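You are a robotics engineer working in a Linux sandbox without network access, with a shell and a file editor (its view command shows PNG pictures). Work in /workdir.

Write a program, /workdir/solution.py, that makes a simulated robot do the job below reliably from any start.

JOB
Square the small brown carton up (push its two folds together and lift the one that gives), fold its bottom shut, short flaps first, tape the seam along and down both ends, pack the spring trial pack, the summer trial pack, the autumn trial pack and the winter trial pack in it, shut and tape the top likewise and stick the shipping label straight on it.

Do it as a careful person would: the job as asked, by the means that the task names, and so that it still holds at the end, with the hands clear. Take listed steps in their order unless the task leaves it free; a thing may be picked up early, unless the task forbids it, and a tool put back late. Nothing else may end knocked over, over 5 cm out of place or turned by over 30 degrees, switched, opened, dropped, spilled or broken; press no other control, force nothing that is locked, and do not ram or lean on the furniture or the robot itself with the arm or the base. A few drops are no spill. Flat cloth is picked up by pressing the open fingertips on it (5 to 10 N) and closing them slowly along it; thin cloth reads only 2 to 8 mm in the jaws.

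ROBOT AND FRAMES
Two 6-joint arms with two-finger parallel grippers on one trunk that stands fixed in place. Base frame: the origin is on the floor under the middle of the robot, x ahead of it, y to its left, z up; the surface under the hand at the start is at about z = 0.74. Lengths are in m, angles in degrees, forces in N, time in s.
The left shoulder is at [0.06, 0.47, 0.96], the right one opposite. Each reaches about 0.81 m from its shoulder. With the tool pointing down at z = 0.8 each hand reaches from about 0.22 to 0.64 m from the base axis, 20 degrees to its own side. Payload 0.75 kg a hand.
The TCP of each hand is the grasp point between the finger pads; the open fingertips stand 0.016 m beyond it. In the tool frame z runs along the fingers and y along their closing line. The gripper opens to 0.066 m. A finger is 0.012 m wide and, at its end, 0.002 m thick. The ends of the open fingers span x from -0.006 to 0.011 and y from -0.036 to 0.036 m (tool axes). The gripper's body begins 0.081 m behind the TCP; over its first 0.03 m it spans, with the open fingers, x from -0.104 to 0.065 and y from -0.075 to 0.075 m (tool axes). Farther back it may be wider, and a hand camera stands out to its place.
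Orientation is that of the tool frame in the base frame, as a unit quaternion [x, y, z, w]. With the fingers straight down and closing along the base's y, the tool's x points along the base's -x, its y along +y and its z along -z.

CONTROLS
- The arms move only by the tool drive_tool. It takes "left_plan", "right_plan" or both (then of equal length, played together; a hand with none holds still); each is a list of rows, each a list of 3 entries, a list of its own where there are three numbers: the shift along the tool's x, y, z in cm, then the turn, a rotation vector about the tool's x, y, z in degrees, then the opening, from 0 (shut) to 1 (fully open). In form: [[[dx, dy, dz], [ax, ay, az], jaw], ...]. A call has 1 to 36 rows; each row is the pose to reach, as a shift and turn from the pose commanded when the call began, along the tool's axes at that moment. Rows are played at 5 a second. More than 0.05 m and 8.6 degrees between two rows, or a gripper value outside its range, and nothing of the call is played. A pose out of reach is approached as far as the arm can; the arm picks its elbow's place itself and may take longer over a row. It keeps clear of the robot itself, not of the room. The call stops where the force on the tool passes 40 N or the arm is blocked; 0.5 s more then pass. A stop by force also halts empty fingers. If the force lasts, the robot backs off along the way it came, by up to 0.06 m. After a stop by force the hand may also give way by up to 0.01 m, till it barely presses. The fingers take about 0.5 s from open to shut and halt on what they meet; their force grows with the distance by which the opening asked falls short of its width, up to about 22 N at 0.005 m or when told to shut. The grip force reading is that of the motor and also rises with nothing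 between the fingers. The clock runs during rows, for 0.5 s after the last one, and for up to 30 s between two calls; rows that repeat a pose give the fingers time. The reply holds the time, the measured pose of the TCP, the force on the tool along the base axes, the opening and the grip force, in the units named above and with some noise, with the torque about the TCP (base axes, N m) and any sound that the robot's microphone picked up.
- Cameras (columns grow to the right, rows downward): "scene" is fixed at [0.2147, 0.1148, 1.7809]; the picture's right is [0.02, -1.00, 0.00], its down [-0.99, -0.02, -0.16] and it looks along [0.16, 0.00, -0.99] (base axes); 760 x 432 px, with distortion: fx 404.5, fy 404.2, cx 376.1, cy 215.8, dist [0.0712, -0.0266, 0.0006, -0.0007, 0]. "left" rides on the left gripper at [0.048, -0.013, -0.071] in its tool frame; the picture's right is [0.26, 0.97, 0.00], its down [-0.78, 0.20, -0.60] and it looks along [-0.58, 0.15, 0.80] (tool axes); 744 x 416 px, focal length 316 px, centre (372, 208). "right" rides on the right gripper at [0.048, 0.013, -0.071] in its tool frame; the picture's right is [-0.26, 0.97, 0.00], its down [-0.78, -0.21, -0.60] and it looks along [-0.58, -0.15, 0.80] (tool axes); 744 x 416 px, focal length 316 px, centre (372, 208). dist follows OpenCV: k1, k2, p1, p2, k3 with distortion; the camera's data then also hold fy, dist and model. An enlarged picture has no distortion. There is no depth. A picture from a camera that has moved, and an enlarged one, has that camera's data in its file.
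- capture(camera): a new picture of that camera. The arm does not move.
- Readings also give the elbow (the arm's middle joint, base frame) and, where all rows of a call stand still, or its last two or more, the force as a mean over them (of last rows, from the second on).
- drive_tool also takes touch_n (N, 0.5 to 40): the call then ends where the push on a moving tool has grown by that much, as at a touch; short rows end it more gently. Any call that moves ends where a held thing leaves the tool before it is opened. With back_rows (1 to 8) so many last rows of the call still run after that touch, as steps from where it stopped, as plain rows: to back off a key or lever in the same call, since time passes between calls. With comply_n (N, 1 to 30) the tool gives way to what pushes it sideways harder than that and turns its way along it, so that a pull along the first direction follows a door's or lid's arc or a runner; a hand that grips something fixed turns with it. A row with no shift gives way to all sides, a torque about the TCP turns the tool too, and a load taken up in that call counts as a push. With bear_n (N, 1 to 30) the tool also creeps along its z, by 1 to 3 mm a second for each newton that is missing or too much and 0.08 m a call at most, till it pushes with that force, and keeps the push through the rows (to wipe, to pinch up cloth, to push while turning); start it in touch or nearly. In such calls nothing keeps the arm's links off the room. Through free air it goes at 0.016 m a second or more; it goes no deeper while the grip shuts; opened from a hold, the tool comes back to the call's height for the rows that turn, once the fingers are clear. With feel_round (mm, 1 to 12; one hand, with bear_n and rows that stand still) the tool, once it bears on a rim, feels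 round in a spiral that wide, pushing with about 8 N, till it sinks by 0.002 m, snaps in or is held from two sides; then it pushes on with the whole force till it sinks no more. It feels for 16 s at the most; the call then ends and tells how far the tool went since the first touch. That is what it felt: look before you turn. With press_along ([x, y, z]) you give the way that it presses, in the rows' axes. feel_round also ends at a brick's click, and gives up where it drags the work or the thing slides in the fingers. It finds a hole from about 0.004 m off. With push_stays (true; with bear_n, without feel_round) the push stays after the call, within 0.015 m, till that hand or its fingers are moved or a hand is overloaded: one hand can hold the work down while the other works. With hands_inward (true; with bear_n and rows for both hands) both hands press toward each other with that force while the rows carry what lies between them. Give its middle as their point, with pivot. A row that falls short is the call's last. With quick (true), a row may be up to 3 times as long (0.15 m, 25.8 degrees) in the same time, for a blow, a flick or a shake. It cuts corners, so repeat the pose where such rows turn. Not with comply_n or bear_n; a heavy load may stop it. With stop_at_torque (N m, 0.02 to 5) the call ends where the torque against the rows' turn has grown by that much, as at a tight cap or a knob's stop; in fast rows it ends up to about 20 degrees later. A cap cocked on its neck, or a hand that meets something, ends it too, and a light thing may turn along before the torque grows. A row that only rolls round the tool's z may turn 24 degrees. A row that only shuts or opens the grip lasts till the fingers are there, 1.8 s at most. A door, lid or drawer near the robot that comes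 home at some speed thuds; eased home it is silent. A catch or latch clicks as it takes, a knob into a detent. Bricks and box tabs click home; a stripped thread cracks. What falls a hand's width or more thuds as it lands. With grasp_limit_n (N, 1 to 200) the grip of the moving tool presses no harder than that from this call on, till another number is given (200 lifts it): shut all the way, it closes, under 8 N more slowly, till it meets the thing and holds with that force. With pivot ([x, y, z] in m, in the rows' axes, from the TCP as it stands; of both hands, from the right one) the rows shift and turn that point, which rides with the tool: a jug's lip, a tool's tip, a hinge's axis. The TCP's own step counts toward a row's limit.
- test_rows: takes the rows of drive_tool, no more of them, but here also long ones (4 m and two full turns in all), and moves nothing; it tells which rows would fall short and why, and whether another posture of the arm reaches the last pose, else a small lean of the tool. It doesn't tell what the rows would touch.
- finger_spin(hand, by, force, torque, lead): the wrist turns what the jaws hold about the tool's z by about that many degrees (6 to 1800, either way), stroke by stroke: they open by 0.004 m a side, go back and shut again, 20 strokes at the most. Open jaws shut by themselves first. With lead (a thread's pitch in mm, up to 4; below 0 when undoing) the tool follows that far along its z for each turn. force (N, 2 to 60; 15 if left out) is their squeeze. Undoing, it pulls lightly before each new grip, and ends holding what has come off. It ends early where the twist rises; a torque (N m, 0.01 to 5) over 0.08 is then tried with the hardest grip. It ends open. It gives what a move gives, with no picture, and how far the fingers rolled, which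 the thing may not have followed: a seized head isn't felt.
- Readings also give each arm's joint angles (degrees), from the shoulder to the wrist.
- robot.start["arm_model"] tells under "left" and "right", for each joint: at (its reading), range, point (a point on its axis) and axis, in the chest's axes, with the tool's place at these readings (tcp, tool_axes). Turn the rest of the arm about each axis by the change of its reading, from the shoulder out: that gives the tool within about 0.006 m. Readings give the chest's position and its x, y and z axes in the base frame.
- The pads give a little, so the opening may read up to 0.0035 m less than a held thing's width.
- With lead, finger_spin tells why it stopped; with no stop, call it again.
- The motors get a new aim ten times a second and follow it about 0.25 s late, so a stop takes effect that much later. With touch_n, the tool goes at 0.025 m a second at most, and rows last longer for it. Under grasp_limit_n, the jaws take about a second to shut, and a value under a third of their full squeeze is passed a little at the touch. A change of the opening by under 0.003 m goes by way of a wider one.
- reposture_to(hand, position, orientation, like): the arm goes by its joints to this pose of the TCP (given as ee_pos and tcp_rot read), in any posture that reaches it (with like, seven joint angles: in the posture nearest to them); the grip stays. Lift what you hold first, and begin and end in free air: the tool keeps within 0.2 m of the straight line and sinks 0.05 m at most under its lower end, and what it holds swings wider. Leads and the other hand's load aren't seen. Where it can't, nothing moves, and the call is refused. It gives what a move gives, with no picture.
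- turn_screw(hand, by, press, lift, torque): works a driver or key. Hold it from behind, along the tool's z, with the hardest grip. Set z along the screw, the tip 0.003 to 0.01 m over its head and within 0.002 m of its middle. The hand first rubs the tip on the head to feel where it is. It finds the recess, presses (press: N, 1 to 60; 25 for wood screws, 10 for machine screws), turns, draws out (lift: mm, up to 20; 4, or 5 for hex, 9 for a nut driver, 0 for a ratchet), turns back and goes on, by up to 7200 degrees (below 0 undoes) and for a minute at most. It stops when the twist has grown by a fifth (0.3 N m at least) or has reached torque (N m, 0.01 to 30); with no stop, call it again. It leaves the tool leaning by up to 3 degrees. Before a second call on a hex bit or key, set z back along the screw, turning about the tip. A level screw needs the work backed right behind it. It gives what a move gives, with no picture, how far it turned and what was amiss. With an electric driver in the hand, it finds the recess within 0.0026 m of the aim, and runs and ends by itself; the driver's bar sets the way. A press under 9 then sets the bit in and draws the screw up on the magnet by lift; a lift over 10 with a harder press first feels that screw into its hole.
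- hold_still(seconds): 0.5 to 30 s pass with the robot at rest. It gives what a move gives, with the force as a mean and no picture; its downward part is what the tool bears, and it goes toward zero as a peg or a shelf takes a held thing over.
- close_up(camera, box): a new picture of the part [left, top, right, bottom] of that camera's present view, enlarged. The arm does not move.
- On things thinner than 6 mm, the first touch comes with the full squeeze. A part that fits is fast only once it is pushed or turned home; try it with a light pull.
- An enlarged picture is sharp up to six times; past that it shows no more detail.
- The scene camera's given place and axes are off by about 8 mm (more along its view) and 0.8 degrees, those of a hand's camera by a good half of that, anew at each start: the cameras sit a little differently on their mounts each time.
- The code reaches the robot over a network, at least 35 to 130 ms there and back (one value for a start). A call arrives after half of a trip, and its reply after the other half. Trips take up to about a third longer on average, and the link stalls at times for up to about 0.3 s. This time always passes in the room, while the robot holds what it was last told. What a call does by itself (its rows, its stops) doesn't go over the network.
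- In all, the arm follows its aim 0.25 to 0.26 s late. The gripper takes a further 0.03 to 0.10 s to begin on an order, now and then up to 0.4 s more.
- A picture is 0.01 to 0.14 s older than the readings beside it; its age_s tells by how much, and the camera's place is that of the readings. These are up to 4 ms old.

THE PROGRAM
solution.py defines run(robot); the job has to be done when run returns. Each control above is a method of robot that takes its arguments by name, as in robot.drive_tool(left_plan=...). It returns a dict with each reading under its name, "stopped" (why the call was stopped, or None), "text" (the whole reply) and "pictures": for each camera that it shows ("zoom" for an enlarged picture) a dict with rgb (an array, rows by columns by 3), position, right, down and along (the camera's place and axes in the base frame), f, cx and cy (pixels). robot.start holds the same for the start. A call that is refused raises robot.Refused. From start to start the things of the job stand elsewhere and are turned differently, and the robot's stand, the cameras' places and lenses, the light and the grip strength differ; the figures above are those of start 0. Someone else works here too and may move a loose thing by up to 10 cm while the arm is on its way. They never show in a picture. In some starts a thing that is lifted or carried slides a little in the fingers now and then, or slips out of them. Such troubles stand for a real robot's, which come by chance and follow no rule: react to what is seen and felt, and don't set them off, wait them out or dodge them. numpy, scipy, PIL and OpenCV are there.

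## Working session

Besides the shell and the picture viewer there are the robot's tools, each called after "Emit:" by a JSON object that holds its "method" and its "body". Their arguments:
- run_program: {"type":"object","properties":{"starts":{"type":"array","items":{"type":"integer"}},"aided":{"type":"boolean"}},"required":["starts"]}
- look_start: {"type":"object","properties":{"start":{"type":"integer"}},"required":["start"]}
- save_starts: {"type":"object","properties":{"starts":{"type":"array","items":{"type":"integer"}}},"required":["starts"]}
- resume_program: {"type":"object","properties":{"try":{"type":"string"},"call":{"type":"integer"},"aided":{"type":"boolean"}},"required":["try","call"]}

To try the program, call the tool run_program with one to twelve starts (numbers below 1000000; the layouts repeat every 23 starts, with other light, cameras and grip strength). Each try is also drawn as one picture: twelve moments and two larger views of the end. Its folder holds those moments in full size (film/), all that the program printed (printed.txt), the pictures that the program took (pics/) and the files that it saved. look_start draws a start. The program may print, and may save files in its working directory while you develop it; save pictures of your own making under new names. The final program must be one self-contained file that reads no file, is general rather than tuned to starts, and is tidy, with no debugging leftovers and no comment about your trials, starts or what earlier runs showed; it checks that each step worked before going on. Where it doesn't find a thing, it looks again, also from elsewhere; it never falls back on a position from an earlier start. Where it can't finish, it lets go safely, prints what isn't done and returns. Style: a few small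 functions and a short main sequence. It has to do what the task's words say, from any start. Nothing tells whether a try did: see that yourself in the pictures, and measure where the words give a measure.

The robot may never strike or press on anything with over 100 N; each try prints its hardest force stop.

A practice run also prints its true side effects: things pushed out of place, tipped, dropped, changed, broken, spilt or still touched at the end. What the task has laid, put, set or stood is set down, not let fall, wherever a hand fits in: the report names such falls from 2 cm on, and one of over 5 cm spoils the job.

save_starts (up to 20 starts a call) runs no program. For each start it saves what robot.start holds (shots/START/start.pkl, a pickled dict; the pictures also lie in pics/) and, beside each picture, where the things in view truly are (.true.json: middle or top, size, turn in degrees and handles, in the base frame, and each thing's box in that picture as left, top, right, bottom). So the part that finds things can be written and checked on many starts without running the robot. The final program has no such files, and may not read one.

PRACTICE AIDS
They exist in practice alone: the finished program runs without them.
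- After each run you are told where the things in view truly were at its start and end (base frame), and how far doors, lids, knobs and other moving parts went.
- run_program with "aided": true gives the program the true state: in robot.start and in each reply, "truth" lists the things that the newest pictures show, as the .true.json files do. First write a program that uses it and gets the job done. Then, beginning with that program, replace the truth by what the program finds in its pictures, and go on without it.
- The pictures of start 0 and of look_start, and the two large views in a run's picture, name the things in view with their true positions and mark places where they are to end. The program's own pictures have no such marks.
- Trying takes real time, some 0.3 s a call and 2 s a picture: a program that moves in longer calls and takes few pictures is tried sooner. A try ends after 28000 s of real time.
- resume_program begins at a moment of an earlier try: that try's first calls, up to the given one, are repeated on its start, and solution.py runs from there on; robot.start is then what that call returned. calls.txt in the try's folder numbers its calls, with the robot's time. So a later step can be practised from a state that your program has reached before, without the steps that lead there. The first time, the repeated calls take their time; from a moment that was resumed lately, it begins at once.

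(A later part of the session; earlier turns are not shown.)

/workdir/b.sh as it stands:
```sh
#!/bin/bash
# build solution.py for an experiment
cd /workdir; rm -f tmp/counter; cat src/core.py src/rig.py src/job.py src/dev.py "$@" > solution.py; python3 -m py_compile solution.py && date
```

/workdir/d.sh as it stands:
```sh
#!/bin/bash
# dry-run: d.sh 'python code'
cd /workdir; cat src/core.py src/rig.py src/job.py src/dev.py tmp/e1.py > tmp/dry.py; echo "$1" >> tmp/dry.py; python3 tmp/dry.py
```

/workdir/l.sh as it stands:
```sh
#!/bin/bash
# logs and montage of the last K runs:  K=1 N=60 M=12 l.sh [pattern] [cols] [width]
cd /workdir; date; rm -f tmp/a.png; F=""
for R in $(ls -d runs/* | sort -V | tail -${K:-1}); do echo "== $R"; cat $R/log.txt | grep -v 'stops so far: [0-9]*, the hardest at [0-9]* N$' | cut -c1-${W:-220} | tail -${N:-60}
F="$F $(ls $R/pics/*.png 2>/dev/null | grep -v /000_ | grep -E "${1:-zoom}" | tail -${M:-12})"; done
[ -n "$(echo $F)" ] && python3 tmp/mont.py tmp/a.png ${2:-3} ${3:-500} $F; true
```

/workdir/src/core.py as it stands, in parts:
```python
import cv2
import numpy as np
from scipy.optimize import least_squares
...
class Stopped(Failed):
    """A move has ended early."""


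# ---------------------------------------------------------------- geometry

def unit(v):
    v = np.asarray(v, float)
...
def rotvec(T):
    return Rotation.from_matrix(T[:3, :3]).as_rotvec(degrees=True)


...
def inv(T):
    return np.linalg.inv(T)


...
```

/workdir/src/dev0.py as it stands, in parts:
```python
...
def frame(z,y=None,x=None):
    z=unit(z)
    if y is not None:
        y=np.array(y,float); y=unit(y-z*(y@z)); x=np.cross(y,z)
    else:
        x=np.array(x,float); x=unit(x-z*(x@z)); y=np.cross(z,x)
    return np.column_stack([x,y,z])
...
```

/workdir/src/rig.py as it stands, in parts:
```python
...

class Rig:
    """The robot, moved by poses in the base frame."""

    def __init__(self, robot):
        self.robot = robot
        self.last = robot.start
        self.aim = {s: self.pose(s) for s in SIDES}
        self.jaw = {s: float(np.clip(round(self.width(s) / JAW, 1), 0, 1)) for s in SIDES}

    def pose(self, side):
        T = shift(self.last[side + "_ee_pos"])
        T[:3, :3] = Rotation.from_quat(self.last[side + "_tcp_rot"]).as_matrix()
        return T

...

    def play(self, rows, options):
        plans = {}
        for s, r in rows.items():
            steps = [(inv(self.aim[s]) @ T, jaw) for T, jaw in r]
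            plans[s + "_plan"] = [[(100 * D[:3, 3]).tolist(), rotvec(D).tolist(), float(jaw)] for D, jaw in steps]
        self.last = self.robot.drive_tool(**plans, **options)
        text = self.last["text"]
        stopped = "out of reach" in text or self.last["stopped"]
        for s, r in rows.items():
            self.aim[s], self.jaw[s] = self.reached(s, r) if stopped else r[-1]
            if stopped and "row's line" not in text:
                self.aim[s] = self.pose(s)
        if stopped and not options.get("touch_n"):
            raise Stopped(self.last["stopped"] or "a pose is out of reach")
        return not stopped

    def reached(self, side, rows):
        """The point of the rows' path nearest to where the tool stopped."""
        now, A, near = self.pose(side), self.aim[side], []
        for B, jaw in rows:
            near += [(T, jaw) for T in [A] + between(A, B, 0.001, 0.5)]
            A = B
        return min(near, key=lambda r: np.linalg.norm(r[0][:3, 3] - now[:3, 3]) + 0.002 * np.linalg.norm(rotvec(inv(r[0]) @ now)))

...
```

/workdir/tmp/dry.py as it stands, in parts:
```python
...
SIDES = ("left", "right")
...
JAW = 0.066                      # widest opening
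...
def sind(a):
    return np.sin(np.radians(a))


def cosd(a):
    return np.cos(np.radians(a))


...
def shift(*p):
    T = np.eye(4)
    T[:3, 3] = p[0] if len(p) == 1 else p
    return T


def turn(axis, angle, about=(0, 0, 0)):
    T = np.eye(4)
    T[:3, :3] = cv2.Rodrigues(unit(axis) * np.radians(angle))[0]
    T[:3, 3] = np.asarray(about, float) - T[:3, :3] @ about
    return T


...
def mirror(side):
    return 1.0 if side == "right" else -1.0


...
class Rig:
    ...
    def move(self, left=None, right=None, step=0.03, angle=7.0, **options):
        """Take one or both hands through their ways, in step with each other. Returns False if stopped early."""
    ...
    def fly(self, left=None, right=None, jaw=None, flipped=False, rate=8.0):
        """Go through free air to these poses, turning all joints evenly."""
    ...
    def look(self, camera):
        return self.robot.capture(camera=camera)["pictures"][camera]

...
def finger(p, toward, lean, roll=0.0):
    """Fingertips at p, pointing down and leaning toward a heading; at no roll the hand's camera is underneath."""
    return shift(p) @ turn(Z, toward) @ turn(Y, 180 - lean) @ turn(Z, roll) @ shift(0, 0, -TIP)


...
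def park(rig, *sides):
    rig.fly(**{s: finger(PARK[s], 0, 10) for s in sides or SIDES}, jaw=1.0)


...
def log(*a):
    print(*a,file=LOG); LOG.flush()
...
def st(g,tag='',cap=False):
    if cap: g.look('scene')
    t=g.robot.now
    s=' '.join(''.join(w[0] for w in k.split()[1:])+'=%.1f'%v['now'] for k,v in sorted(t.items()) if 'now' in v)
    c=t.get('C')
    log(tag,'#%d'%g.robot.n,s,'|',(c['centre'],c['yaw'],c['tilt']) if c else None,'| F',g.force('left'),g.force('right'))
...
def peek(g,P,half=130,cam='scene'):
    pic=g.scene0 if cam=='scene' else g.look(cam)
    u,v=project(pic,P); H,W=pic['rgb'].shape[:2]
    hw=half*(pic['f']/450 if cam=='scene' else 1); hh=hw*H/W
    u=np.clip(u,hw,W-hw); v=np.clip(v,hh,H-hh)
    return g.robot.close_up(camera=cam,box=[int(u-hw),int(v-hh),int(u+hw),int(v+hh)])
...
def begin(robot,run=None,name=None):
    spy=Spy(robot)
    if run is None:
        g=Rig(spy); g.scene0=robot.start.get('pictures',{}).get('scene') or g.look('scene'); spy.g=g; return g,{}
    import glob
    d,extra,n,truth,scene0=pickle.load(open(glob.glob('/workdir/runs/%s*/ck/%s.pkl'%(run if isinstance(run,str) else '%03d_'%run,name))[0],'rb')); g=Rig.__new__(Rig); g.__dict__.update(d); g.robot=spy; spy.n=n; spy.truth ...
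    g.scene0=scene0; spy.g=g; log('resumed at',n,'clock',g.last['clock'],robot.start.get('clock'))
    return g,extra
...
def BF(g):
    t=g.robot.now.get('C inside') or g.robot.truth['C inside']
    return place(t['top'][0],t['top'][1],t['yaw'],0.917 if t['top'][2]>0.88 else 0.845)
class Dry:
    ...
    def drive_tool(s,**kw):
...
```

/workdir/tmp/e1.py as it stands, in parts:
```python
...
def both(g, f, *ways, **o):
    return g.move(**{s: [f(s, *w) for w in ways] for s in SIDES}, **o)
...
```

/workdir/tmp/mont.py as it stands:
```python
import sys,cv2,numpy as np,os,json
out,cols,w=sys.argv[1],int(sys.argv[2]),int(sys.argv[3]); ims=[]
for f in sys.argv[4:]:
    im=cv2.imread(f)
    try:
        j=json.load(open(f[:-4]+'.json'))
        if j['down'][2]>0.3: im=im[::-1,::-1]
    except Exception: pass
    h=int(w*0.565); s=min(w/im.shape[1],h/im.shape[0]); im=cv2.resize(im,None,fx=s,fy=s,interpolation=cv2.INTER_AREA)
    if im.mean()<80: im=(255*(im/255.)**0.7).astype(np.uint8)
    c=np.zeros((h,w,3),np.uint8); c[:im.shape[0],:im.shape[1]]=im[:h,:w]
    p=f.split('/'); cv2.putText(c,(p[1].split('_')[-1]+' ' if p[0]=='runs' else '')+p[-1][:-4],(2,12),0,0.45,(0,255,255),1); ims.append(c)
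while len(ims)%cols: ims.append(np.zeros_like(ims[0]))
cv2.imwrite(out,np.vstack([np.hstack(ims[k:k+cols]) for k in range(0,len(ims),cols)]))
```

Emit:
{"method": "resume_program", "body": {"try": "028_start11", "call": 66, "aided": true}}

```text
start 11: the program ran to its end; ended at 148 s after 18 calls; force stops 0; side effects: none; picture: runs/052_start11/film.png
truly, at the start (base frame, m): small brown carton middle [0.387, -0.12, 0.742], turned -88.0 degrees; spring trial pack middle [0.31, 0.357, 0.76], turned -109.0 degrees; small brown carton inside top [0.343, -0.122, 0.818], turned -88.0 degrees; summer trial pack middle [0.29, 0.193, 0.76], turned 73.0 degrees; autumn trial pack middle [0.442, 0.344, 0.76], turned 149.0 degrees; winter trial pack middle [0.438, 0.142, 0.76], turned 128.0 degrees; shipping label middle [0.575, 0.172, 0.815], turned -97.0 degrees; small brown carton left wall middle [0.386, -0.085, 0.748], turned to 2.0 degrees (shut 90.0, open 0.0); small brown carton left bottom flap middle [0.301, -0.088, 0.748], turned to 0.0 degrees (shut 90.0, open 0.0); small brown carton front bottom flap middle [0.298, -0.123, 0.742], turned to 0.0 degrees (shut 90.0, open 0.0); small brown carton left top flap middle [0.471, -0.083, 0.748], turned to 0.0 degrees (shut 90.0, open 0.0); small brown carton front top flap middle [0.476, -0.118, 0.742], turned to 0.0 degrees (shut 90.0, open 0.0); small brown carton back wall middle [0.392, -0.27, 0.751], turned to 178.0 degrees (shut 90.0, open 0.0); small brown carton back bottom flap middle [0.303, -0.273, 0.751], turned to 0.0 degrees (shut 90.0, open 0.0); small brown carton back top flap middle [0.48, -0.267, 0.751], turned to 0.0 degrees (shut 90.0, open 0.0); label feeder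 middle [0.601, 0.168, 0.777], turned -97.0 degrees
truly, at the end (base frame, m): small brown carton middle [0.21, -0.024, 0.866], turned -79.0 degrees; spring trial pack middle [0.31, 0.357, 0.76], turned -109.0 degrees; small brown carton inside top [0.285, -0.01, 0.911], turned -79.0 degrees; summer trial pack middle [0.571, 0.409, 0.76], turned 91.0 degrees; autumn trial pack middle [0.442, 0.344, 0.76], turned 149.0 degrees; winter trial pack middle [0.495, 0.117, 0.76], turned 107.0 degrees; shipping label middle [0.575, 0.172, 0.815], turned -97.0 degrees; small brown carton right bottom flap middle [0.301, -0.091, 0.934], turned to 57.5 degrees (shut 90.0, open 0.0); small brown carton right wall middle [0.306, -0.123, 0.866], turned to 87.6 degrees (shut 90.0, open 0.0); red tape gun middle [0.418, -0.505, 0.769], turned 16.0 degrees; small brown carton left bottom flap middle [0.27, 0.065, 0.932], turned to 60.0 degrees (shut 90.0, open 0.0); small brown carton left wall middle [0.265, 0.097, 0.866], turned to 87.6 degrees (shut 90.0, open 0.0); small brown carton right top flap middle [0.306, -0.123, 0.782], turned to -0.0 degrees (shut 90.0, open 0.0); small brown carton front bottom flap middle [0.209, -0.024, 0.955], turned to -1.3 degrees (shut 90.0, open 0.0); small brown carton left top flap middle [0.265, 0.097, 0.782], turned to 0.3 degrees (shut 90.0, open 0.0); small brown carton back bottom flap middle [0.361, -0.002, 0.955], turned to 1.0 degrees (shut 90.0, open 0.0)
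truly, parts that move: small brown carton left wall turns from 90 (shut) to 0 (open) degrees: 2 at the start, 2 to 135 on the way, 87.6 at the end; small brown carton left bottom flap turns from 90 (shut) to 0 (open) degrees: 0 at the start, -3.2 to 112 on the way, 60 at the end; small brown carton front bottom flap turns from 90 (shut) to 0 (open) degrees: 0 at the start, -1.5 to 2.2 on the way, -1.3 at the end; small brown carton left top flap turns from 90 (shut) to 0 (open) degrees: 0 at the start, 0 to 0.3 on the way, 0.3 at the end; small brown carton front top flap turns from 90 (shut) to 0 (open) degrees: 0 at the start, 0 to 0.1 on the way, 0.1 at the end; small brown carton back wall turns from 90 (shut) to 0 (open) degrees: 178 at the start, 45 to 178 on the way, 92.4 at the end; small brown carton back bottom flap turns from 90 (shut) to 0 (open) degrees: 0 at the start, -1.5 to 8.1 on the way, 1 at the end; small brown carton back top flap turns from 90 (shut) to 0 (open) degrees: 0 at the start, -1.1 to 1.2 on the way, 0.3 at the end
```

```bash
cd /workdir; M=16 W=260 ./l.sh zoom 4 400
```

```text
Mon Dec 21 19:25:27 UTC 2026
== runs/052_start11
resumed at 66 clock 112.8 113.0
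[ 0.344 -0.01   0.917]
ready #70 bbf=0.0 bw=90.8 fbf=1.2 lbf=-1.4 ltf=0.3 lw=89.2 rbf=-0.3 rtf=-0.0 rw=89.2 | ([0.267, -0.013, 0.866], -88.0, 90) | F [ 0.3 -0.9  2.2] [ 1.1 -0.4  2.1]
short #72 bbf=-1.5 bw=92.5 fbf=-1.5 lbf=99.7 ltf=0.3 lw=87.5 rbf=94.5 rtf=-0.0 rw=87.5 | ([0.273, -0.005, 0.866], -88.0, 90) | F [-0.9  0.8  4.7] [ 1.2 -0.1  5.5]
tucked #74 bbf=8.1 bw=89.2 fbf=-1.4 lbf=112.0 ltf=0.3 lw=90.8 rbf=102.0 rtf=-0.0 rw=90.8 | ([0.248, -0.003, 0.866], -94.0, 89) | F [ 3.6 -3.7  1.6] [5.  3.5 2.1]
held #76 bbf=3.9 btf=-1.1 bw=92.6 fbf=-1.3 lbf=60.2 lw=87.4 rbf=100.8 rtf=-0.0 rw=87.4 | ([0.226, -0.01, 0.866], -87.0, 90) | F [ 1.9 -0.7  4.8] [3.5 1.2 1.5]
far #79 bbf=1.0 btf=-1.0 bw=92.4 fbf=-1.3 lbf=60.0 ltf=0.3 lw=87.6 rbf=64.0 rw=87.6 | ([0.209, -0.02, 0.866], -80.0, 90) | F [ 2.1 -0.4  3.8] [-0.7 -1.4  2.9]
near #81 bbf=1.2 btf=1.2 bw=92.6 fbf=-1.3 lbf=60.0 lw=87.4 rbf=94.8 rtf=-0.0 rw=87.4 | ([0.213, -0.019, 0.866], -80.0, 90) | F [2.2 0.3 5.5] [-2.6 -0.8  8.6]
done #84 bbf=1.0 fbf=-1.3 lbf=60.0 ltf=0.3 lw=87.6 rbf=57.5 rtf=-0.0 rw=87.6 | ([0.21, -0.024, 0.866], -79.0, 90) | F [ 3.2 -0.6  1.3] [2.6 0.9 2.2]
```

View /workdir/tmp/a.png

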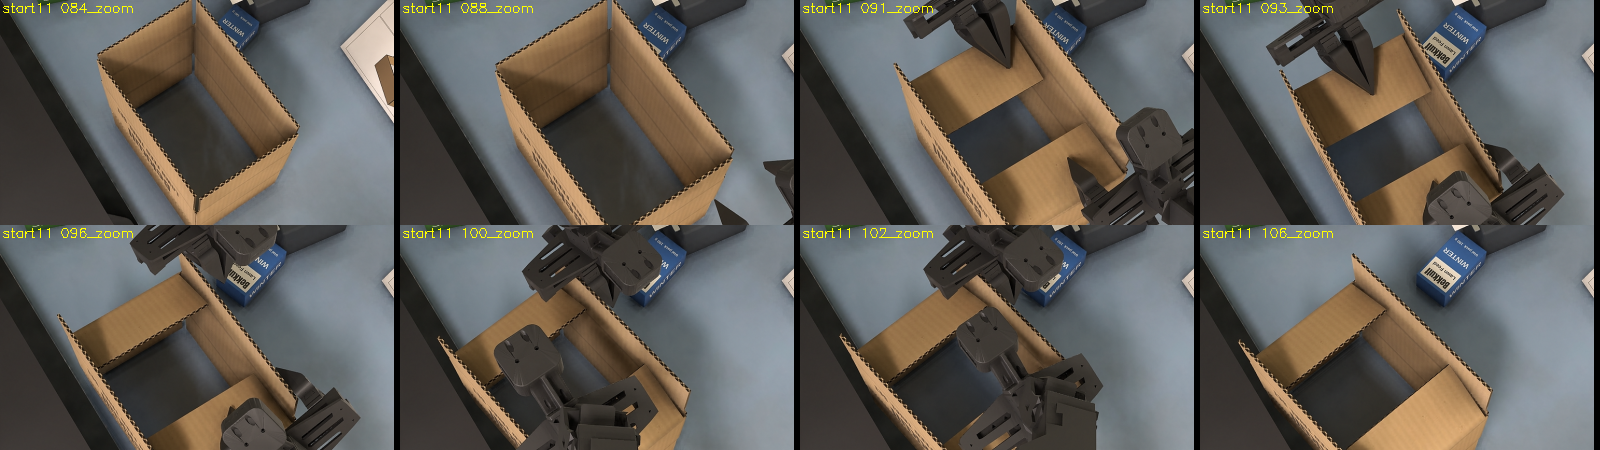

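```bash
cd /workdir; cat > tmp/flaps.py <<'E'
def flaps(g,Bs,see,near=0):
    def arc(a,r,lift=0.004): return -r*sind(a)+lift*cosd(a), r*cosd(a)+lift*sind(a)
    def short(s,a,up=0,out=0,v=0.042):
        du,z=arc(a,0.042)
        if s=='left': return Bs[s]@finger([-0.1118-du-out,v,z-0.004+up],0,55),0.0
        return Bs[s]@finger([0.1118+du+out,v+0.033,z-0.002+up],180,62,180),1.0
    def rolled(a,r,jaw=0.2,u=0.07): return Bs['right']@shift(0,0.0768,0)@turn(X,a)@finger([u,0,r],180,62,180),jaw
    def long(s,a,up=0,u=0.055):
        dv,z=arc(a,0.045); m=mirror(s)
        return Bs[s]@finger([m*u,-m*(0.0768+dv),z+up],90+90*m,22),0.0
    g.fly(**{s:short(s,0,0.09,0.035)[0] for s in SIDES})
    both(g,short,(0,0.01,0.025)); see('ready')
    both(g,short,(0,0.008),(25,0.005),(50,),(75,-0.002),(90,-0.005),step=0.008); see('short')
    g.move([None,None,None,short('left',90,-0.005,0,0.03),short('left',90,-0.005,0,0.015),None],[rolled(0,-0.003,0.6),rolled(0,-0.003),None,rolled(25,0.0),rolled(50,0.015),None],step=0.008,angle=5); see('tucked')
    g.move([short('left',90,0.04,0.03,0.0),short('left',90,0.095,0.02,0.0),long('left',30,0.05),long('left',45)],None,step=0.015); see('held')
    g.move(None,[rolled(45,0.03,0.4,0.10),rolled(45,0.035,0.4,0.15)],step=0.012); g.fly(None,long('right',near-25,0.08,0.09)[0],jaw=0.0)
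    g.move([long('left',65),long('left',90,-0.014)],[long('right',near-25,0.07),long('right',near-25,0.012)],step=0.01); see('far')
    g.move(None,[long('right',a,d) for a,d in ((near,0),(near/2+25,0),(50,0),(70,-0.002),(90,-0.016))]+[None]*3,step=0.008); see('near')
    g.move(**{s:[long(s,60,0.01),long(s,45,0.08)] for s in SIDES},step=0.015)
def off(B,*e): return B@shift(*(np.array(e[:3])/1000))@turn(Z,e[3])
E
cat tmp/tape.py tmp/flaps.py > tmp/e1.py; cat >> tmp/e1.py <<'E'
def run(robot):
    g,x=begin(robot,'028','up'); g.look('scene')
    def see(tag): peek(g,[0.35,0.0,0.92],110); st(g,tag)
    try:
        B=BF(g); log(B[:3,3]); flaps(g,{s:B for s in SIDES},see); park(g); see('done')
    except Failed as e: log('FAILED',e); see('failed')
E
./d.sh "
g=dry(); s=lambda t:print(t,[g.aim[h][:3,3].round(3) for h in SIDES])
B=place(0.33,0.04,-90,0.845)
flaps(g,{h:B for h in SIDES},s,-25); park(g)
"; ./b.sh tmp/e1.py
```

```text
  dry t4  l m45 f8 e99 [  18.    3.  119.   66.   59. -110.] r m45 f5 e99 [ 26.  14. 108.  77.  55.  69.]
  dry t5  l m49 f6 e99 [  20.   14.  124.   77.   52. -126.] r m46 f5 e99 [ 27.  24. 111.  87.  52.  53.]
ready [array([0.372, 0.194, 0.902]), array([ 0.405, -0.115,  0.903])]
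  dry t8  l m42 f1 e99 [  30.   26.  118.   89.   45. -133.] r m34 f1 e99 [ 36.  36. 102.  96.  46.  49.]
short [array([0.372, 0.123, 0.849]), array([ 0.405, -0.044,  0.85 ])]
  dry t12  l m38 f0 e99 [  33.   23.  123.   94.   44. -137.] r m27 f8 e99 [ 44.  32. 118. 148.  46. -38.]
tucked [array([0.345, 0.123, 0.849]), array([ 0.39 , -0.044,  0.859])]
  dry t16  l m39 f14 e88 [ 43.  22.  96.  21.  49. -59.]
held [array([0.378, 0.101, 0.894]), array([ 0.39 , -0.044,  0.859])]
  dry t18  r m29 f3 e99 [ 34.  23. 131. 135.  51. -30.]
  dry t25  r m44 f4 e99 [ 65.   6. 104.  12.  51. -31.]
  dry t28  l m46 f1 e96 [ 44.  24. 101.  24.  41. -62.] r m53 f2 e97 [ 67.  17. 103.  13.  41. -31.]
far [array([0.362, 0.101, 0.85 ]), array([ 0.216, -0.021,  0.898])]
  dry t32  r m42 f1 e94 [ 58.  28.  95.  18.  39. -45.]
near [array([0.362, 0.101, 0.85 ]), array([ 0.298, -0.021,  0.848])]
  dry t35  l m47 f2 e87 [ 43.  16.  87.  18.  62. -54.] r m44 f2 e87 [ 59.  17.  87.  13.  58. -36.]
  dry t39  l m44 f4 e89 [ 19. -27. 116.  -3.  82.  19.] r m44 f3 e88 [ 19. -27. 116.  -3.  82.  19.]
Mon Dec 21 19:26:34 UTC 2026
```

Emit:
{"method": "resume_program", "body": {"try": "028_start11", "call": 66, "aided": true}}

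```text
start 11: the program ran to its end; ended at 153 s after 19 calls; force stops 0; side effects: none; picture: runs/053_start11/film.png
truly, at the start (base frame, m): small brown carton middle [0.387, -0.12, 0.742], turned -88.0 degrees; spring trial pack middle [0.31, 0.357, 0.76], turned -109.0 degrees; small brown carton inside top [0.343, -0.122, 0.818], turned -88.0 degrees; summer trial pack middle [0.29, 0.193, 0.76], turned 73.0 degrees; autumn trial pack middle [0.442, 0.344, 0.76], turned 149.0 degrees; winter trial pack middle [0.438, 0.142, 0.76], turned 128.0 degrees; shipping label middle [0.575, 0.172, 0.815], turned -97.0 degrees; small brown carton left wall middle [0.386, -0.085, 0.748], turned to 2.0 degrees (shut 90.0, open 0.0); small brown carton left bottom flap middle [0.301, -0.088, 0.748], turned to 0.0 degrees (shut 90.0, open 0.0); small brown carton front bottom flap middle [0.298, -0.123, 0.742], turned to 0.0 degrees (shut 90.0, open 0.0); small brown carton left top flap middle [0.471, -0.083, 0.748], turned to 0.0 degrees (shut 90.0, open 0.0); small brown carton front top flap middle [0.476, -0.118, 0.742], turned to 0.0 degrees (shut 90.0, open 0.0); small brown carton back wall middle [0.392, -0.27, 0.751], turned to 178.0 degrees (shut 90.0, open 0.0); small brown carton back bottom flap middle [0.303, -0.273, 0.751], turned to 0.0 degrees (shut 90.0, open 0.0); small brown carton back top flap middle [0.48, -0.267, 0.751], turned to 0.0 degrees (shut 90.0, open 0.0); label feeder middle [0.601, 0.168, 0.777], turned -97.0 degrees
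truly, at the end (base frame, m): small brown carton middle [0.215, -0.026, 0.866], turned -82.0 degrees; spring trial pack middle [0.31, 0.357, 0.76], turned -109.0 degrees; small brown carton inside top [0.291, -0.016, 0.911], turned -82.0 degrees; summer trial pack middle [0.571, 0.409, 0.76], turned 91.0 degrees; autumn trial pack middle [0.442, 0.344, 0.76], turned 149.0 degrees; winter trial pack middle [0.495, 0.117, 0.76], turned 107.0 degrees; shipping label middle [0.575, 0.172, 0.815], turned -97.0 degrees; small brown carton right wall middle [0.307, -0.127, 0.866], turned to 89.0 degrees (shut 90.0, open 0.0); small brown carton right bottom flap middle [0.302, -0.091, 0.923], turned to 75.4 degrees (shut 90.0, open 0.0); red tape gun middle [0.418, -0.505, 0.769], turned 16.0 degrees; small brown carton left bottom flap middle [0.279, 0.061, 0.932], turned to 60.8 degrees (shut 90.0, open 0.0); small brown carton left wall middle [0.275, 0.094, 0.866], turned to 89.0 degrees (shut 90.0, open 0.0); small brown carton right top flap middle [0.306, -0.128, 0.782], turned to -0.0 degrees (shut 90.0, open 0.0); small brown carton front bottom flap middle [0.214, -0.026, 0.955], turned to -1.3 degrees (shut 90.0, open 0.0); small brown carton back bottom flap middle [0.362, -0.008, 0.955], turned to 7.0 degrees (shut 90.0, open 0.0); small brown carton left top flap middle [0.275, 0.094, 0.782], turned to 0.3 degrees (shut 90.0, open 0.0)
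truly, parts that move: small brown carton left wall turns from 90 (shut) to 0 (open) degrees: 2 at the start, 2 to 92.6 on the way, 89 at the end; small brown carton left bottom flap turns from 90 (shut) to 0 (open) degrees: 0 at the start, -1.4 to 104.7 on the way, 60.8 at the end; small brown carton front bottom flap turns from 90 (shut) to 0 (open) degrees: 0 at the start, -1.5 to 1.2 on the way, -1.3 at the end; small brown carton left top flap turns from 90 (shut) to 0 (open) degrees: 0 at the start, 0 to 0.3 on the way, 0.3 at the end; small brown carton front top flap turns from 90 (shut) to 0 (open) degrees: 0 at the start, 0 to 0 on the way, 0 at the end; small brown carton back wall turns from 90 (shut) to 0 (open) degrees: 178 at the start, 87.4 to 178 on the way, 91 at the end; small brown carton back bottom flap turns from 90 (shut) to 0 (open) degrees: 0 at the start, -0.3 to 24.2 on the way, 7 at the end; small brown carton back top flap turns from 90 (shut) to 0 (open) degrees: 0 at the start, -1.8 to 0 on the way, -0.4 at the end
```

```bash
cd /workdir; M=16 W=260 ./l.sh zoom 4 400
```

```text
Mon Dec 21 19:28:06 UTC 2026
== runs/053_start11
resumed at 66 clock 112.8 113.0
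[ 0.344 -0.01   0.917]
ready #70 bbf=0.0 bw=90.8 fbf=1.2 lbf=-1.4 ltf=0.3 lw=89.2 rbf=-0.3 rtf=-0.0 rw=89.2 | ([0.267, -0.013, 0.866], -88.0, 90) | F [ 0.3 -0.9  2.2] [ 1.1 -0.5  2.1]
short #72 bbf=-0.3 bw=92.5 fbf=-1.5 lbf=94.1 ltf=0.3 lw=87.5 rbf=78.2 rtf=-0.0 rw=87.5 | ([0.271, -0.004, 0.866], -88.0, 90) | F [-1.5  1.6  4.7] [ 0.6 -1.6  5.5]
tucked #74 bbf=23.0 btf=-1.3 bw=87.5 fbf=-1.4 lbf=104.7 ltf=0.3 lw=92.5 rbf=76.9 rw=92.5 | ([0.262, -0.002, 0.866], -92.0, 90) | F [ 4.2 -3.2  1.2] [3.9 1.  6. ]
held #76 bbf=24.2 btf=-1.7 bw=87.4 fbf=-1.4 lbf=104.5 lw=92.6 rbf=77.2 rtf=-0.0 rw=92.6 | ([0.259, -0.001, 0.866], -92.0, 90) | F [ 3.9 -1.   9.2] [ 0.7 -1.   3.6]
far #80 bbf=7.5 btf=-1.3 bw=89.9 fbf=-1.3 lbf=70.6 ltf=0.3 lw=90.1 rbf=67.8 rw=90.1 | ([0.214, -0.025, 0.866], -82.0, 90) | F [0.7 0.7 5.9] [ 0.3 -0.1  2.7]
near #82 bbf=8.1 btf=-0.2 bw=91.8 fbf=-1.3 lbf=60.9 lw=88.2 rbf=94.8 rtf=-0.0 rw=88.2 | ([0.217, -0.023, 0.866], -81.0, 90) | F [ 3.1 -0.7  6.8] [-2.4 -0.3  9.5]
done #85 bbf=7.0 fbf=-1.3 lbf=60.8 ltf=0.3 lw=89.0 rbf=75.4 rtf=-0.0 rw=89.0 | ([0.215, -0.026, 0.866], -82.0, 90) | F [ 2.5 -1.6  1.5] [3.  0.9 1.8]
```

View /workdir/tmp/a.png

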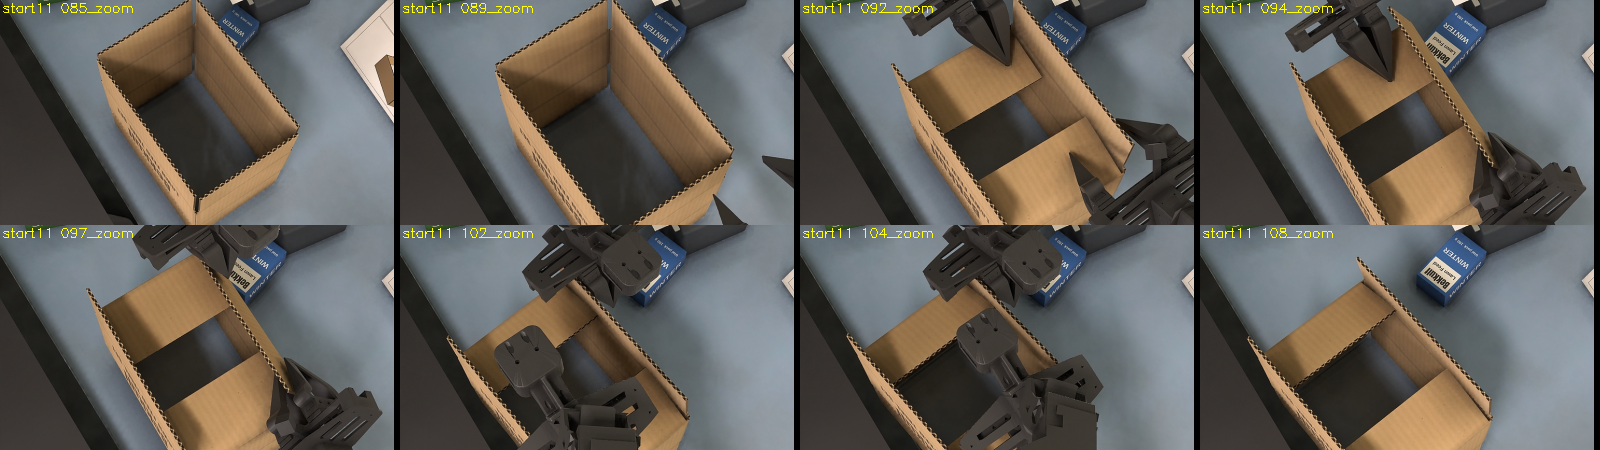

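```bash
cd /workdir; python3 - <<'E'
s=open('tmp/flaps.py').read()
s=s.replace("return Bs[s]@finger([0.1118+du+out,v+0.033,z-0.002+up],180,62,180),1.0","return Bs[s]@finger([0.1118+du+out,v+0.033,z-0.008+up],180,52,180),1.0")
s=s.replace("def rolled(a,r,jaw=0.2,u=0.07): return Bs['right']@shift(0,0.0768,0)@turn(X,a)@finger([u,0,r],180,62,180),jaw","def rolled(a,z,jaw=0.3,u=0.072,v=0.068,r=0): return Bs['right']@shift(0,v,z)@turn(X,a)@finger([u,jaw*JAW/2,r],180,52,180),jaw")
s=s.replace("(75,-0.002),(90,-0.005)","(75,-0.004),(90,-0.012)").replace("short('left',90,-0.005,","short('left',90,-0.012,")
s=s.replace("[rolled(0,-0.003,0.6),rolled(0,-0.003),None,rolled(25,0.0),rolled(50,0.015),None]","[rolled(0,-0.016,0.65,v=0.056),rolled(0,-0.016),None,rolled(25,-0.013),rolled(55,-0.004,r=0.008),None]")
s=s.replace("[rolled(45,0.03,0.4,0.10),rolled(45,0.035,0.4,0.15)]","[rolled(48,0,0.45,0.10,r=0.025),rolled(48,0,0.45,0.15,r=0.04)]")
open('tmp/flaps.py','w').write(s)
E
cat tmp/tape.py tmp/flaps.py > tmp/e1.py; cat >> tmp/e1.py <<'E'
def run(robot):
    g,x=begin(robot,'028','up'); g.look('scene')
    def see(tag): peek(g,[0.35,0.0,0.92],110); st(g,tag)
    try:
        B=BF(g); log(B[:3,3]); flaps(g,{s:B for s in SIDES},see); park(g); see('done')
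    except Failed as e: log('FAILED',e); see('failed')
E
./d.sh "
g=dry(); s=lambda t:print(t,[g.aim[h][:3,3].round(3) for h in SIDES])
B=place(0.33,0.04,-90,0.845)
flaps(g,{h:B for h in SIDES},s,-25); park(g)
" | head -12; ./b.sh tmp/e1.py
```

```text
  dry t4  l m45 f8 e99 [  18.    3.  119.   66.   59. -110.] r m46 f4 e99 [ 29.  13. 104.  61.  52.  83.]
  dry t5  l m49 f6 e99 [  20.   14.  124.   77.   52. -126.] r m48 f5 e99 [ 30.  22. 108.  72.  46.  68.]
ready [array([0.372, 0.194, 0.902]), array([ 0.405, -0.113,  0.899])]
  dry t9  l m40 f1 e99 [  30.   27.  118.   90.   45. -135.] r m35 f1 e99 [38. 35. 99. 80. 39. 64.]
short [array([0.372, 0.123, 0.842]), array([ 0.405, -0.042,  0.839])]
  dry t13  l m36 f0 e99 [  33.   24.  123.   95.   44. -139.] r m6 f12 e98 [ 50.  30. 120. 169.  40. -55.]
tucked [array([0.345, 0.123, 0.842]), array([ 0.389, -0.045,  0.859])]
  dry t17  l m38 f14 e88 [ 43.  22.  96.  21.  49. -59.]
held [array([0.378, 0.101, 0.894]), array([ 0.389, -0.045,  0.859])]
  dry t19  r m10 f5 e99 [ 41.  16. 134. 151.  38. -39.]
  dry t26  r m28 f8 e99 [ 65.   6. 104.  12.  51. -31.]
  dry t28  l m46 f1 e96 [ 44.  24. 101.  24.  41. -62.] r m53 f2 e97 [ 67.  17. 103.  13.  41. -31.]
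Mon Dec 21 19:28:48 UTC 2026
```

Emit:
{"method": "resume_program", "body": {"try": "028_start11", "call": 66, "aided": true}}

```text
start 11: the program ran to its end; ended at 132 s after 10 calls; force stops 0; side effects: trial carton back bottom is still touched; trial carton right bottom is still touched; picture: runs/054_start11/film.png
truly, at the start (base frame, m): small brown carton middle [0.387, -0.12, 0.742], turned -88.0 degrees; spring trial pack middle [0.31, 0.357, 0.76], turned -109.0 degrees; small brown carton inside top [0.343, -0.122, 0.818], turned -88.0 degrees; summer trial pack middle [0.29, 0.193, 0.76], turned 73.0 degrees; autumn trial pack middle [0.442, 0.344, 0.76], turned 149.0 degrees; winter trial pack middle [0.438, 0.142, 0.76], turned 128.0 degrees; shipping label middle [0.575, 0.172, 0.815], turned -97.0 degrees; small brown carton left wall middle [0.386, -0.085, 0.748], turned to 2.0 degrees (shut 90.0, open 0.0); small brown carton left bottom flap middle [0.301, -0.088, 0.748], turned to 0.0 degrees (shut 90.0, open 0.0); small brown carton front bottom flap middle [0.298, -0.123, 0.742], turned to 0.0 degrees (shut 90.0, open 0.0); small brown carton left top flap middle [0.471, -0.083, 0.748], turned to 0.0 degrees (shut 90.0, open 0.0); small brown carton front top flap middle [0.476, -0.118, 0.742], turned to 0.0 degrees (shut 90.0, open 0.0); small brown carton back wall middle [0.392, -0.27, 0.751], turned to 178.0 degrees (shut 90.0, open 0.0); small brown carton back bottom flap middle [0.303, -0.273, 0.751], turned to 0.0 degrees (shut 90.0, open 0.0); small brown carton back top flap middle [0.48, -0.267, 0.751], turned to 0.0 degrees (shut 90.0, open 0.0); label feeder middle [0.601, 0.168, 0.777], turned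 -97.0 degrees
truly, at the end (base frame, m): small brown carton middle [0.265, -0.003, 0.866], turned -91.0 degrees; spring trial pack middle [0.31, 0.357, 0.76], turned -109.0 degrees; small brown carton inside top [0.342, -0.004, 0.911], turned -91.0 degrees; summer trial pack middle [0.571, 0.409, 0.76], turned 91.0 degrees; autumn trial pack middle [0.442, 0.344, 0.76], turned 149.0 degrees; winter trial pack middle [0.495, 0.117, 0.76], turned 107.0 degrees; shipping label middle [0.575, 0.172, 0.815], turned -97.0 degrees; small brown carton back bottom flap middle [0.398, -0.003, 0.949], turned to 33.3 degrees (shut 90.0, open 0.0); small brown carton right bottom flap middle [0.34, -0.077, 0.917], turned to 83.7 degrees (shut 90.0, open 0.0); small brown carton left bottom flap middle [0.344, 0.071, 0.916], turned to 86.4 degrees (shut 90.0, open 0.0); small brown carton right wall middle [0.34, -0.115, 0.866], turned to 90.8 degrees (shut 90.0, open 0.0); small brown carton back wall middle [0.419, -0.003, 0.867], turned to 89.2 degrees (shut 90.0, open 0.0); small brown carton left wall middle [0.344, 0.109, 0.866], turned to 90.8 degrees (shut 90.0, open 0.0); small brown carton front bottom flap middle [0.264, -0.003, 0.955], turned to -1.4 degrees (shut 90.0, open 0.0); small brown carton right top flap middle [0.34, -0.115, 0.781], turned to -0.0 degrees (shut 90.0, open 0.0); small brown carton back top flap middle [0.42, -0.003, 0.778], turned to -1.3 degrees (shut 90.0, open 0.0)
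truly, parts that move: small brown carton left wall turns from 90 (shut) to 0 (open) degrees: 2 at the start, 2 to 90.8 on the way, 90.8 at the end; small brown carton left bottom flap turns from 90 (shut) to 0 (open) degrees: 0 at the start, -1.4 to 112.5 on the way, 86.4 at the end; small brown carton front bottom flap turns from 90 (shut) to 0 (open) degrees: 0 at the start, -1.5 to 1.2 on the way, -1.4 at the end; small brown carton left top flap turns from 90 (shut) to 0 (open) degrees: 0 at the start, 0 to 0.3 on the way, 0.3 at the end; small brown carton front top flap turns from 90 (shut) to 0 (open) degrees: 0 at the start, 0 to 0 on the way, 0 at the end; small brown carton back wall turns from 90 (shut) to 0 (open) degrees: 178 at the start, 89.2 to 178 on the way, 89.2 at the end; small brown carton back bottom flap turns from 90 (shut) to 0 (open) degrees: 0 at the start, -1.5 to 33.3 on the way, 33.3 at the end; small brown carton back top flap turns from 90 (shut) to 0 (open) degrees: 0 at the start, -1.6 to 0 on the way, -1.3 at the end
```

```bash
cd /workdir; M=16 W=260 ./l.sh zoom 4 400
```

```text
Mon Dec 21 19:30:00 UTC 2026
== runs/054_start11
resumed at 66 clock 112.8 113.0
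[ 0.344 -0.01   0.917]
ready #70 bbf=0.0 bw=90.8 fbf=1.2 lbf=-1.4 ltf=0.3 lw=89.2 rbf=-0.3 rtf=-0.0 rw=89.2 | ([0.267, -0.013, 0.866], -88.0, 90) | F [ 0.3 -0.9  2.2] [ 1.1 -0.4  2.1]
short #72 bbf=-1.5 bw=92.5 fbf=-1.5 lbf=101.3 ltf=0.3 lw=87.5 rbf=95.3 rtf=-0.0 rw=87.5 | ([0.273, -0.004, 0.866], -88.0, 90) | F [-0.3  0.2  4.6] [ 1.2 -0.1  5.3]
tucked #74 bbf=33.0 btf=-1.6 bw=89.2 fbf=-1.4 lbf=112.4 ltf=0.3 lw=90.8 rbf=83.7 rw=90.8 | ([0.264, -0.003, 0.866], -91.0, 90) | F [ 4.4 -3.6  1.3] [3.  2.1 5. ]
  #75 drive_tool: stopped in row 18 (right hand): the held thing left the tool; the commanded pose is now th | 
FAILED stopped in row 18 (right hand): the held thing left the tool; the commanded pose is now the measured one
failed #76 bbf=33.3 btf=-1.3 bw=89.2 fbf=-1.4 lbf=86.4 lw=90.8 rbf=83.7 rtf=-0.0 rw=90.8 | ([0.265, -0.003, 0.866], -91.0, 90) | F [ 1.4 -1.3  1.7] [ 1.2 -1.2  2.7]
```

View /workdir/tmp/a.png

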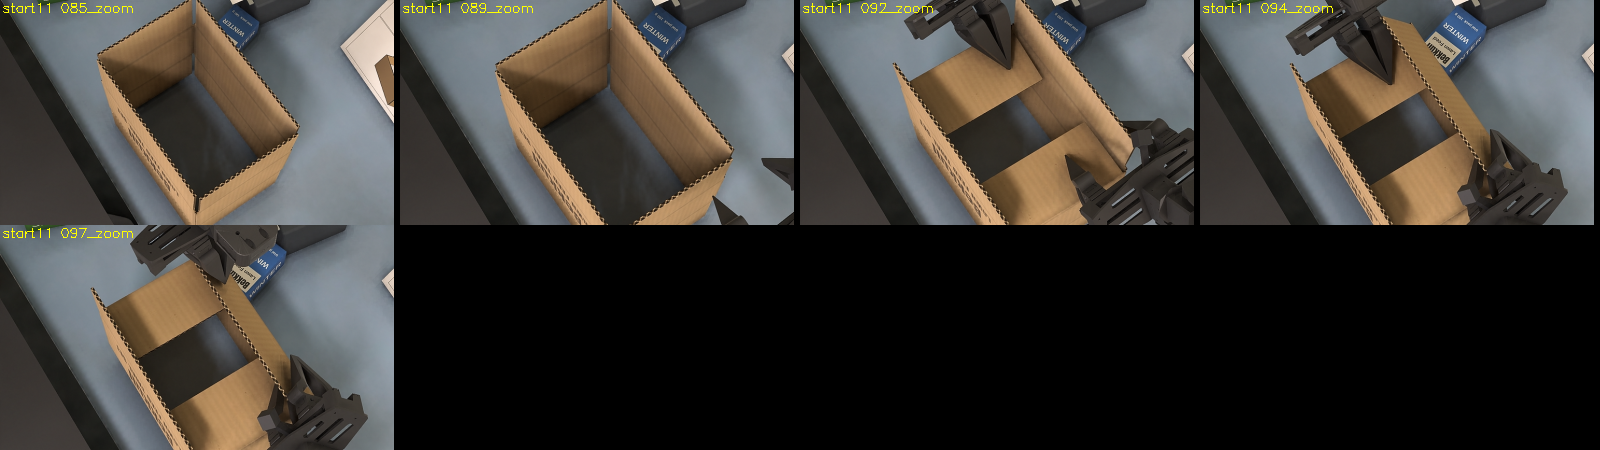

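```bash
cd /workdir; python3 - <<'E'
s=open('src/rig.py').read()
a=s.index('    def play('); b=s.index('    def reached(')
s=s[:a]+'''    def play(self, rows, options):
        plans = {}
        for s, r in rows.items():
            steps = [(inv(self.aim[s]) @ T, jaw) for T, jaw in r]
            plans[s + "_plan"] = [[(100 * D[:3, 3]).tolist(), rotvec(D).tolist(), float(jaw)] for D, jaw in steps]
        self.last = self.robot.drive_tool(**plans, **options)
        text, why = self.last["text"], self.last["stopped"]
        stopped = "out of reach" in text or why
        for s, r in rows.items():
            self.aim[s], self.jaw[s] = self.reached(s, r) if stopped else r[-1]
        if stopped and "row's line" not in text:
            self.aim.update({s: self.pose(s) for s in (SIDES if why else rows)})
        if why and "held thing left" in why:
            if self.load:
                raise Slipped(self.load + " has slipped out of the fingers")
            done = int(re.search(r"row (\\d+)", why).group(1))
            return self.move(**{s: r[min(done, len(r)) - 1:] for s, r in rows.items()}, **options)
        if stopped and not options.get("touch_n"):
            raise Stopped(why or "a pose is out of reach")
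        return not stopped

'''+s[b:]
s=s.replace("        self.last = robot.start\n","        self.last = robot.start\n        self.load = None\n")
s=s.replace('class Rig:\n    """The robot, moved by poses in the base frame."""\n','class Rig:\n    """The robot, moved by poses in the base frame."""\n    load = None\n')
open('src/rig.py','w').write(s)
s=open('src/core.py').read()
s=s.replace("import cv2\n","import re\n\nimport cv2\n",1).replace('''    """A move has ended early."""
''','''    """A move has ended early."""


class Slipped(Failed):
    """What a hand carried has left it."""
''')
open('src/core.py','w').write(s)
s=open('tmp/flaps.py').read()
s=s.replace("finger([u,jaw*JAW/2,r],180,52,180),jaw","finger([u,jaw*JAW/2,r],180,52+min(20,800*r),180),jaw")
s=s.replace("rolled(55,-0.004,r=0.008),None]","rolled(42,-0.004,0.2,r=0.01),rolled(52,-0.002,0.15,r=0.025)]")
s=s.replace("[rolled(48,0,0.45,0.10,r=0.025),rolled(48,0,0.45,0.15,r=0.04)]","[rolled(48,-0.004,0.35,0.10,r=0.035),rolled(48,-0.004,0.35,0.15,r=0.045)]")
open('tmp/flaps.py','w').write(s)
E
cat tmp/tape.py tmp/flaps.py > tmp/e1.py; cat >> tmp/e1.py <<'E'
def run(robot):
    g,x=begin(robot,'028','up'); g.look('scene')
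    def see(tag): peek(g,[0.35,0.0,0.92],110); st(g,tag)
    try:
        B=BF(g); log(B[:3,3]); flaps(g,{s:B for s in SIDES},see); park(g); see('done')
    except Failed as e: log('FAILED',e); see('failed')
E
./d.sh "
g=dry(); s=lambda t:print(t,[g.aim[h][:3,3].round(3) for h in SIDES])
B=place(0.33,0.04,-90,0.845)
flaps(g,{h:B for h in SIDES},s,-25); park(g)
" | head -12; ./b.sh tmp/e1.py
```

```text
  dry t4  l m45 f8 e99 [  18.    3.  119.   66.   59. -110.] r m46 f4 e99 [ 29.  13. 104.  61.  52.  83.]
  dry t5  l m49 f6 e99 [  20.   14.  124.   77.   52. -126.] r m48 f5 e99 [ 30.  22. 108.  72.  46.  68.]
ready [array([0.372, 0.194, 0.902]), array([ 0.405, -0.113,  0.899])]
  dry t9  l m40 f1 e99 [  30.   27.  118.   90.   45. -135.] r m35 f1 e99 [38. 35. 99. 80. 39. 64.]
short [array([0.372, 0.123, 0.842]), array([ 0.405, -0.042,  0.839])]
  dry t13  l m36 f1 e99 [  33.   24.  123.   95.   44. -139.] r m33 f12 e98 [ 41.  35. 118. 139.  58. -36.]
tucked [array([0.345, 0.123, 0.842]), array([ 0.377, -0.047,  0.865])]
  dry t17  l m38 f14 e88 [ 43.  22.  96.  21.  49. -59.]
held [array([0.378, 0.101, 0.894]), array([ 0.377, -0.047,  0.865])]
  dry t19  r m36 f2 e99 [ 30.  27. 130. 128.  63. -31.]
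  dry t25  r m44 f4 e99 [ 65.   6. 104.  12.  51. -31.]
  dry t28  l m46 f1 e96 [ 44.  24. 101.  24.  41. -62.] r m53 f2 e97 [ 67.  17. 103.  13.  41. -31.]
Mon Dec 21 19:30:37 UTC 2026
```

Emit:
{"method": "resume_program", "body": {"try": "028_start11", "call": 66, "aided": true}}

```text
start 11: the program ran to its end; ended at 154 s after 21 calls; force stops 0; side effects: trial carton front bottom is still touched; picture: runs/055_start11/film.png
truly, at the start (base frame, m): small brown carton middle [0.387, -0.12, 0.742], turned -88.0 degrees; spring trial pack middle [0.31, 0.357, 0.76], turned -109.0 degrees; small brown carton inside top [0.343, -0.122, 0.818], turned -88.0 degrees; summer trial pack middle [0.29, 0.193, 0.76], turned 73.0 degrees; autumn trial pack middle [0.442, 0.344, 0.76], turned 149.0 degrees; winter trial pack middle [0.438, 0.142, 0.76], turned 128.0 degrees; shipping label middle [0.575, 0.172, 0.815], turned -97.0 degrees; small brown carton left wall middle [0.386, -0.085, 0.748], turned to 2.0 degrees (shut 90.0, open 0.0); small brown carton left bottom flap middle [0.301, -0.088, 0.748], turned to 0.0 degrees (shut 90.0, open 0.0); small brown carton front bottom flap middle [0.298, -0.123, 0.742], turned to 0.0 degrees (shut 90.0, open 0.0); small brown carton left top flap middle [0.471, -0.083, 0.748], turned to 0.0 degrees (shut 90.0, open 0.0); small brown carton front top flap middle [0.476, -0.118, 0.742], turned to 0.0 degrees (shut 90.0, open 0.0); small brown carton back wall middle [0.392, -0.27, 0.751], turned to 178.0 degrees (shut 90.0, open 0.0); small brown carton back bottom flap middle [0.303, -0.273, 0.751], turned to 0.0 degrees (shut 90.0, open 0.0); small brown carton back top flap middle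 [0.48, -0.267, 0.751], turned to 0.0 degrees (shut 90.0, open 0.0); label feeder middle [0.601, 0.168, 0.777], turned -97.0 degrees
truly, at the end (base frame, m): small brown carton middle [0.192, 0.014, 0.826], turned -5.0 degrees; spring trial pack middle [0.31, 0.357, 0.76], turned -109.0 degrees; summer trial pack middle [0.571, 0.409, 0.76], turned 91.0 degrees; autumn trial pack middle [0.442, 0.344, 0.76], turned 149.0 degrees; winter trial pack middle [0.495, 0.117, 0.76], turned 107.0 degrees; shipping label middle [0.575, 0.172, 0.815], turned -97.0 degrees; small brown carton left top flap middle [0.19, 0.099, 0.958], turned to 0.3 degrees (shut 90.0, open 0.0); red tape gun middle [0.418, -0.505, 0.769], turned 16.0 degrees; small brown carton back top flap middle [0.319, 0.092, 0.917], turned to 5.1 degrees (shut 90.0, open 0.0); small brown carton back bottom flap middle [0.305, -0.085, 0.918], turned to 1.1 degrees (shut 90.0, open 0.0); small brown carton left bottom flap middle [0.196, -0.052, 0.932], turned to 61.8 degrees (shut 90.0, open 0.0); small brown carton left wall middle [0.182, 0.015, 0.958], turned to 87.5 degrees (shut 90.0, open 0.0); small brown carton right top flap middle [0.331, 0.087, 0.787], turned to 1.3 degrees (shut 90.0, open 0.0); small brown carton front bottom flap middle [0.185, -0.075, 0.826], turned to 0.9 degrees (shut 90.0, open 0.0); small brown carton right bottom flap middle [0.3, -0.066, 0.81], turned to 52.2 degrees (shut 90.0, open 0.0); small brown carton back wall middle [0.314, 0.003, 0.919], turned to 92.5 degrees (shut 90.0, open 0.0)
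truly, parts that move: small brown carton left wall turns from 90 (shut) to 0 (open) degrees: 2 at the start, 2 to 91.6 on the way, 87.5 at the end; small brown carton left bottom flap turns from 90 (shut) to 0 (open) degrees: 0 at the start, -1.4 to 111.2 on the way, 61.8 at the end; small brown carton front bottom flap turns from 90 (shut) to 0 (open) degrees: 0 at the start, -1.5 to 4.6 on the way, 0.9 at the end; small brown carton left top flap turns from 90 (shut) to 0 (open) degrees: 0 at the start, 0 to 0.3 on the way, 0.3 at the end; small brown carton front top flap turns from 90 (shut) to 0 (open) degrees: 0 at the start, 0 to 1.3 on the way, 1.3 at the end; small brown carton back wall turns from 90 (shut) to 0 (open) degrees: 178 at the start, 88.3 to 178 on the way, 92.5 at the end; small brown carton back bottom flap turns from 90 (shut) to 0 (open) degrees: 0 at the start, -1.5 to 20 on the way, 1.1 at the end; small brown carton back top flap turns from 90 (shut) to 0 (open) degrees: 0 at the start, -0.9 to 16.9 on the way, 5.1 at the end
```

```bash
cd /workdir; M=16 W=260 ./l.sh zoom 4 400
```

```text
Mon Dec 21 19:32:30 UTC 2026
== runs/055_start11
resumed at 66 clock 112.8 113.0
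[ 0.344 -0.01   0.917]
ready #70 bbf=0.0 bw=90.8 fbf=1.2 lbf=-1.4 ltf=0.3 lw=89.2 rbf=-0.3 rtf=-0.0 rw=89.2 | ([0.267, -0.013, 0.866], -88.0, 90) | F [ 0.3 -0.9  2.2] [ 1.  -0.4  2.1]
short #72 bbf=-1.5 bw=92.6 fbf=-1.5 lbf=102.1 ltf=0.3 lw=87.4 rbf=95.2 rtf=-0.0 rw=87.4 | ([0.273, -0.005, 0.866], -88.0, 90) | F [-1.   0.7  4.5] [ 1.2 -0.1  5.3]
  #73 drive_tool: stopped in row 16 (right hand): the held thing left the tool; the commanded pose is now th | 
tucked #75 bbf=18.7 btf=-0.8 bw=88.6 fbf=-1.3 lbf=111.2 ltf=0.3 lw=91.4 rbf=77.1 rw=91.4 | ([0.258, 0.008, 0.866], -96.0, 87) | F [ 1.4 -5.1  3.2] [2.1 7.2 3.6]
held #77 bbf=20.0 btf=-0.8 bw=88.6 fbf=-1.3 lbf=85.7 lw=91.4 rbf=77.5 rtf=-0.0 rw=91.4 | ([0.248, 0.003, 0.866], -93.0, 87) | F [ 4.6 -1.8  7.2] [-1.5  2.3  2.1]
  #80 drive_tool: stopped in row 1 (right hand): the held thing left the tool; the commanded pose is now the | 
far #82 bbf=1.9 btf=5.1 bw=91.9 fbf=0.9 lbf=61.8 ltf=0.3 rbf=52.8 rtf=1.4 rw=88.1 | ([0.223, -0.004, 0.81], -42.0, 27) | F [ 0.4 -0.9  2.2] [ 1.5 -0.8  6.9]
near #84 bbf=1.7 btf=5.1 bw=91.3 fbf=3.2 lbf=61.9 lw=88.7 rbf=52.3 rtf=1.4 rw=88.7 | ([0.199, 0.023, 0.83], -16.0, 53) | F [ 0.  -0.2  1.3] [1.3 0.2 3.2]
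done #87 bbf=1.1 btf=5.1 fbf=0.9 ftf=1.3 lbf=61.8 ltf=0.3 lw=87.5 rtf=1.3 | ([0.192, 0.014, 0.826], -5.0, 50) | F [ 2.8 -0.9  1.4] [2.3 0.4 0.8]
```

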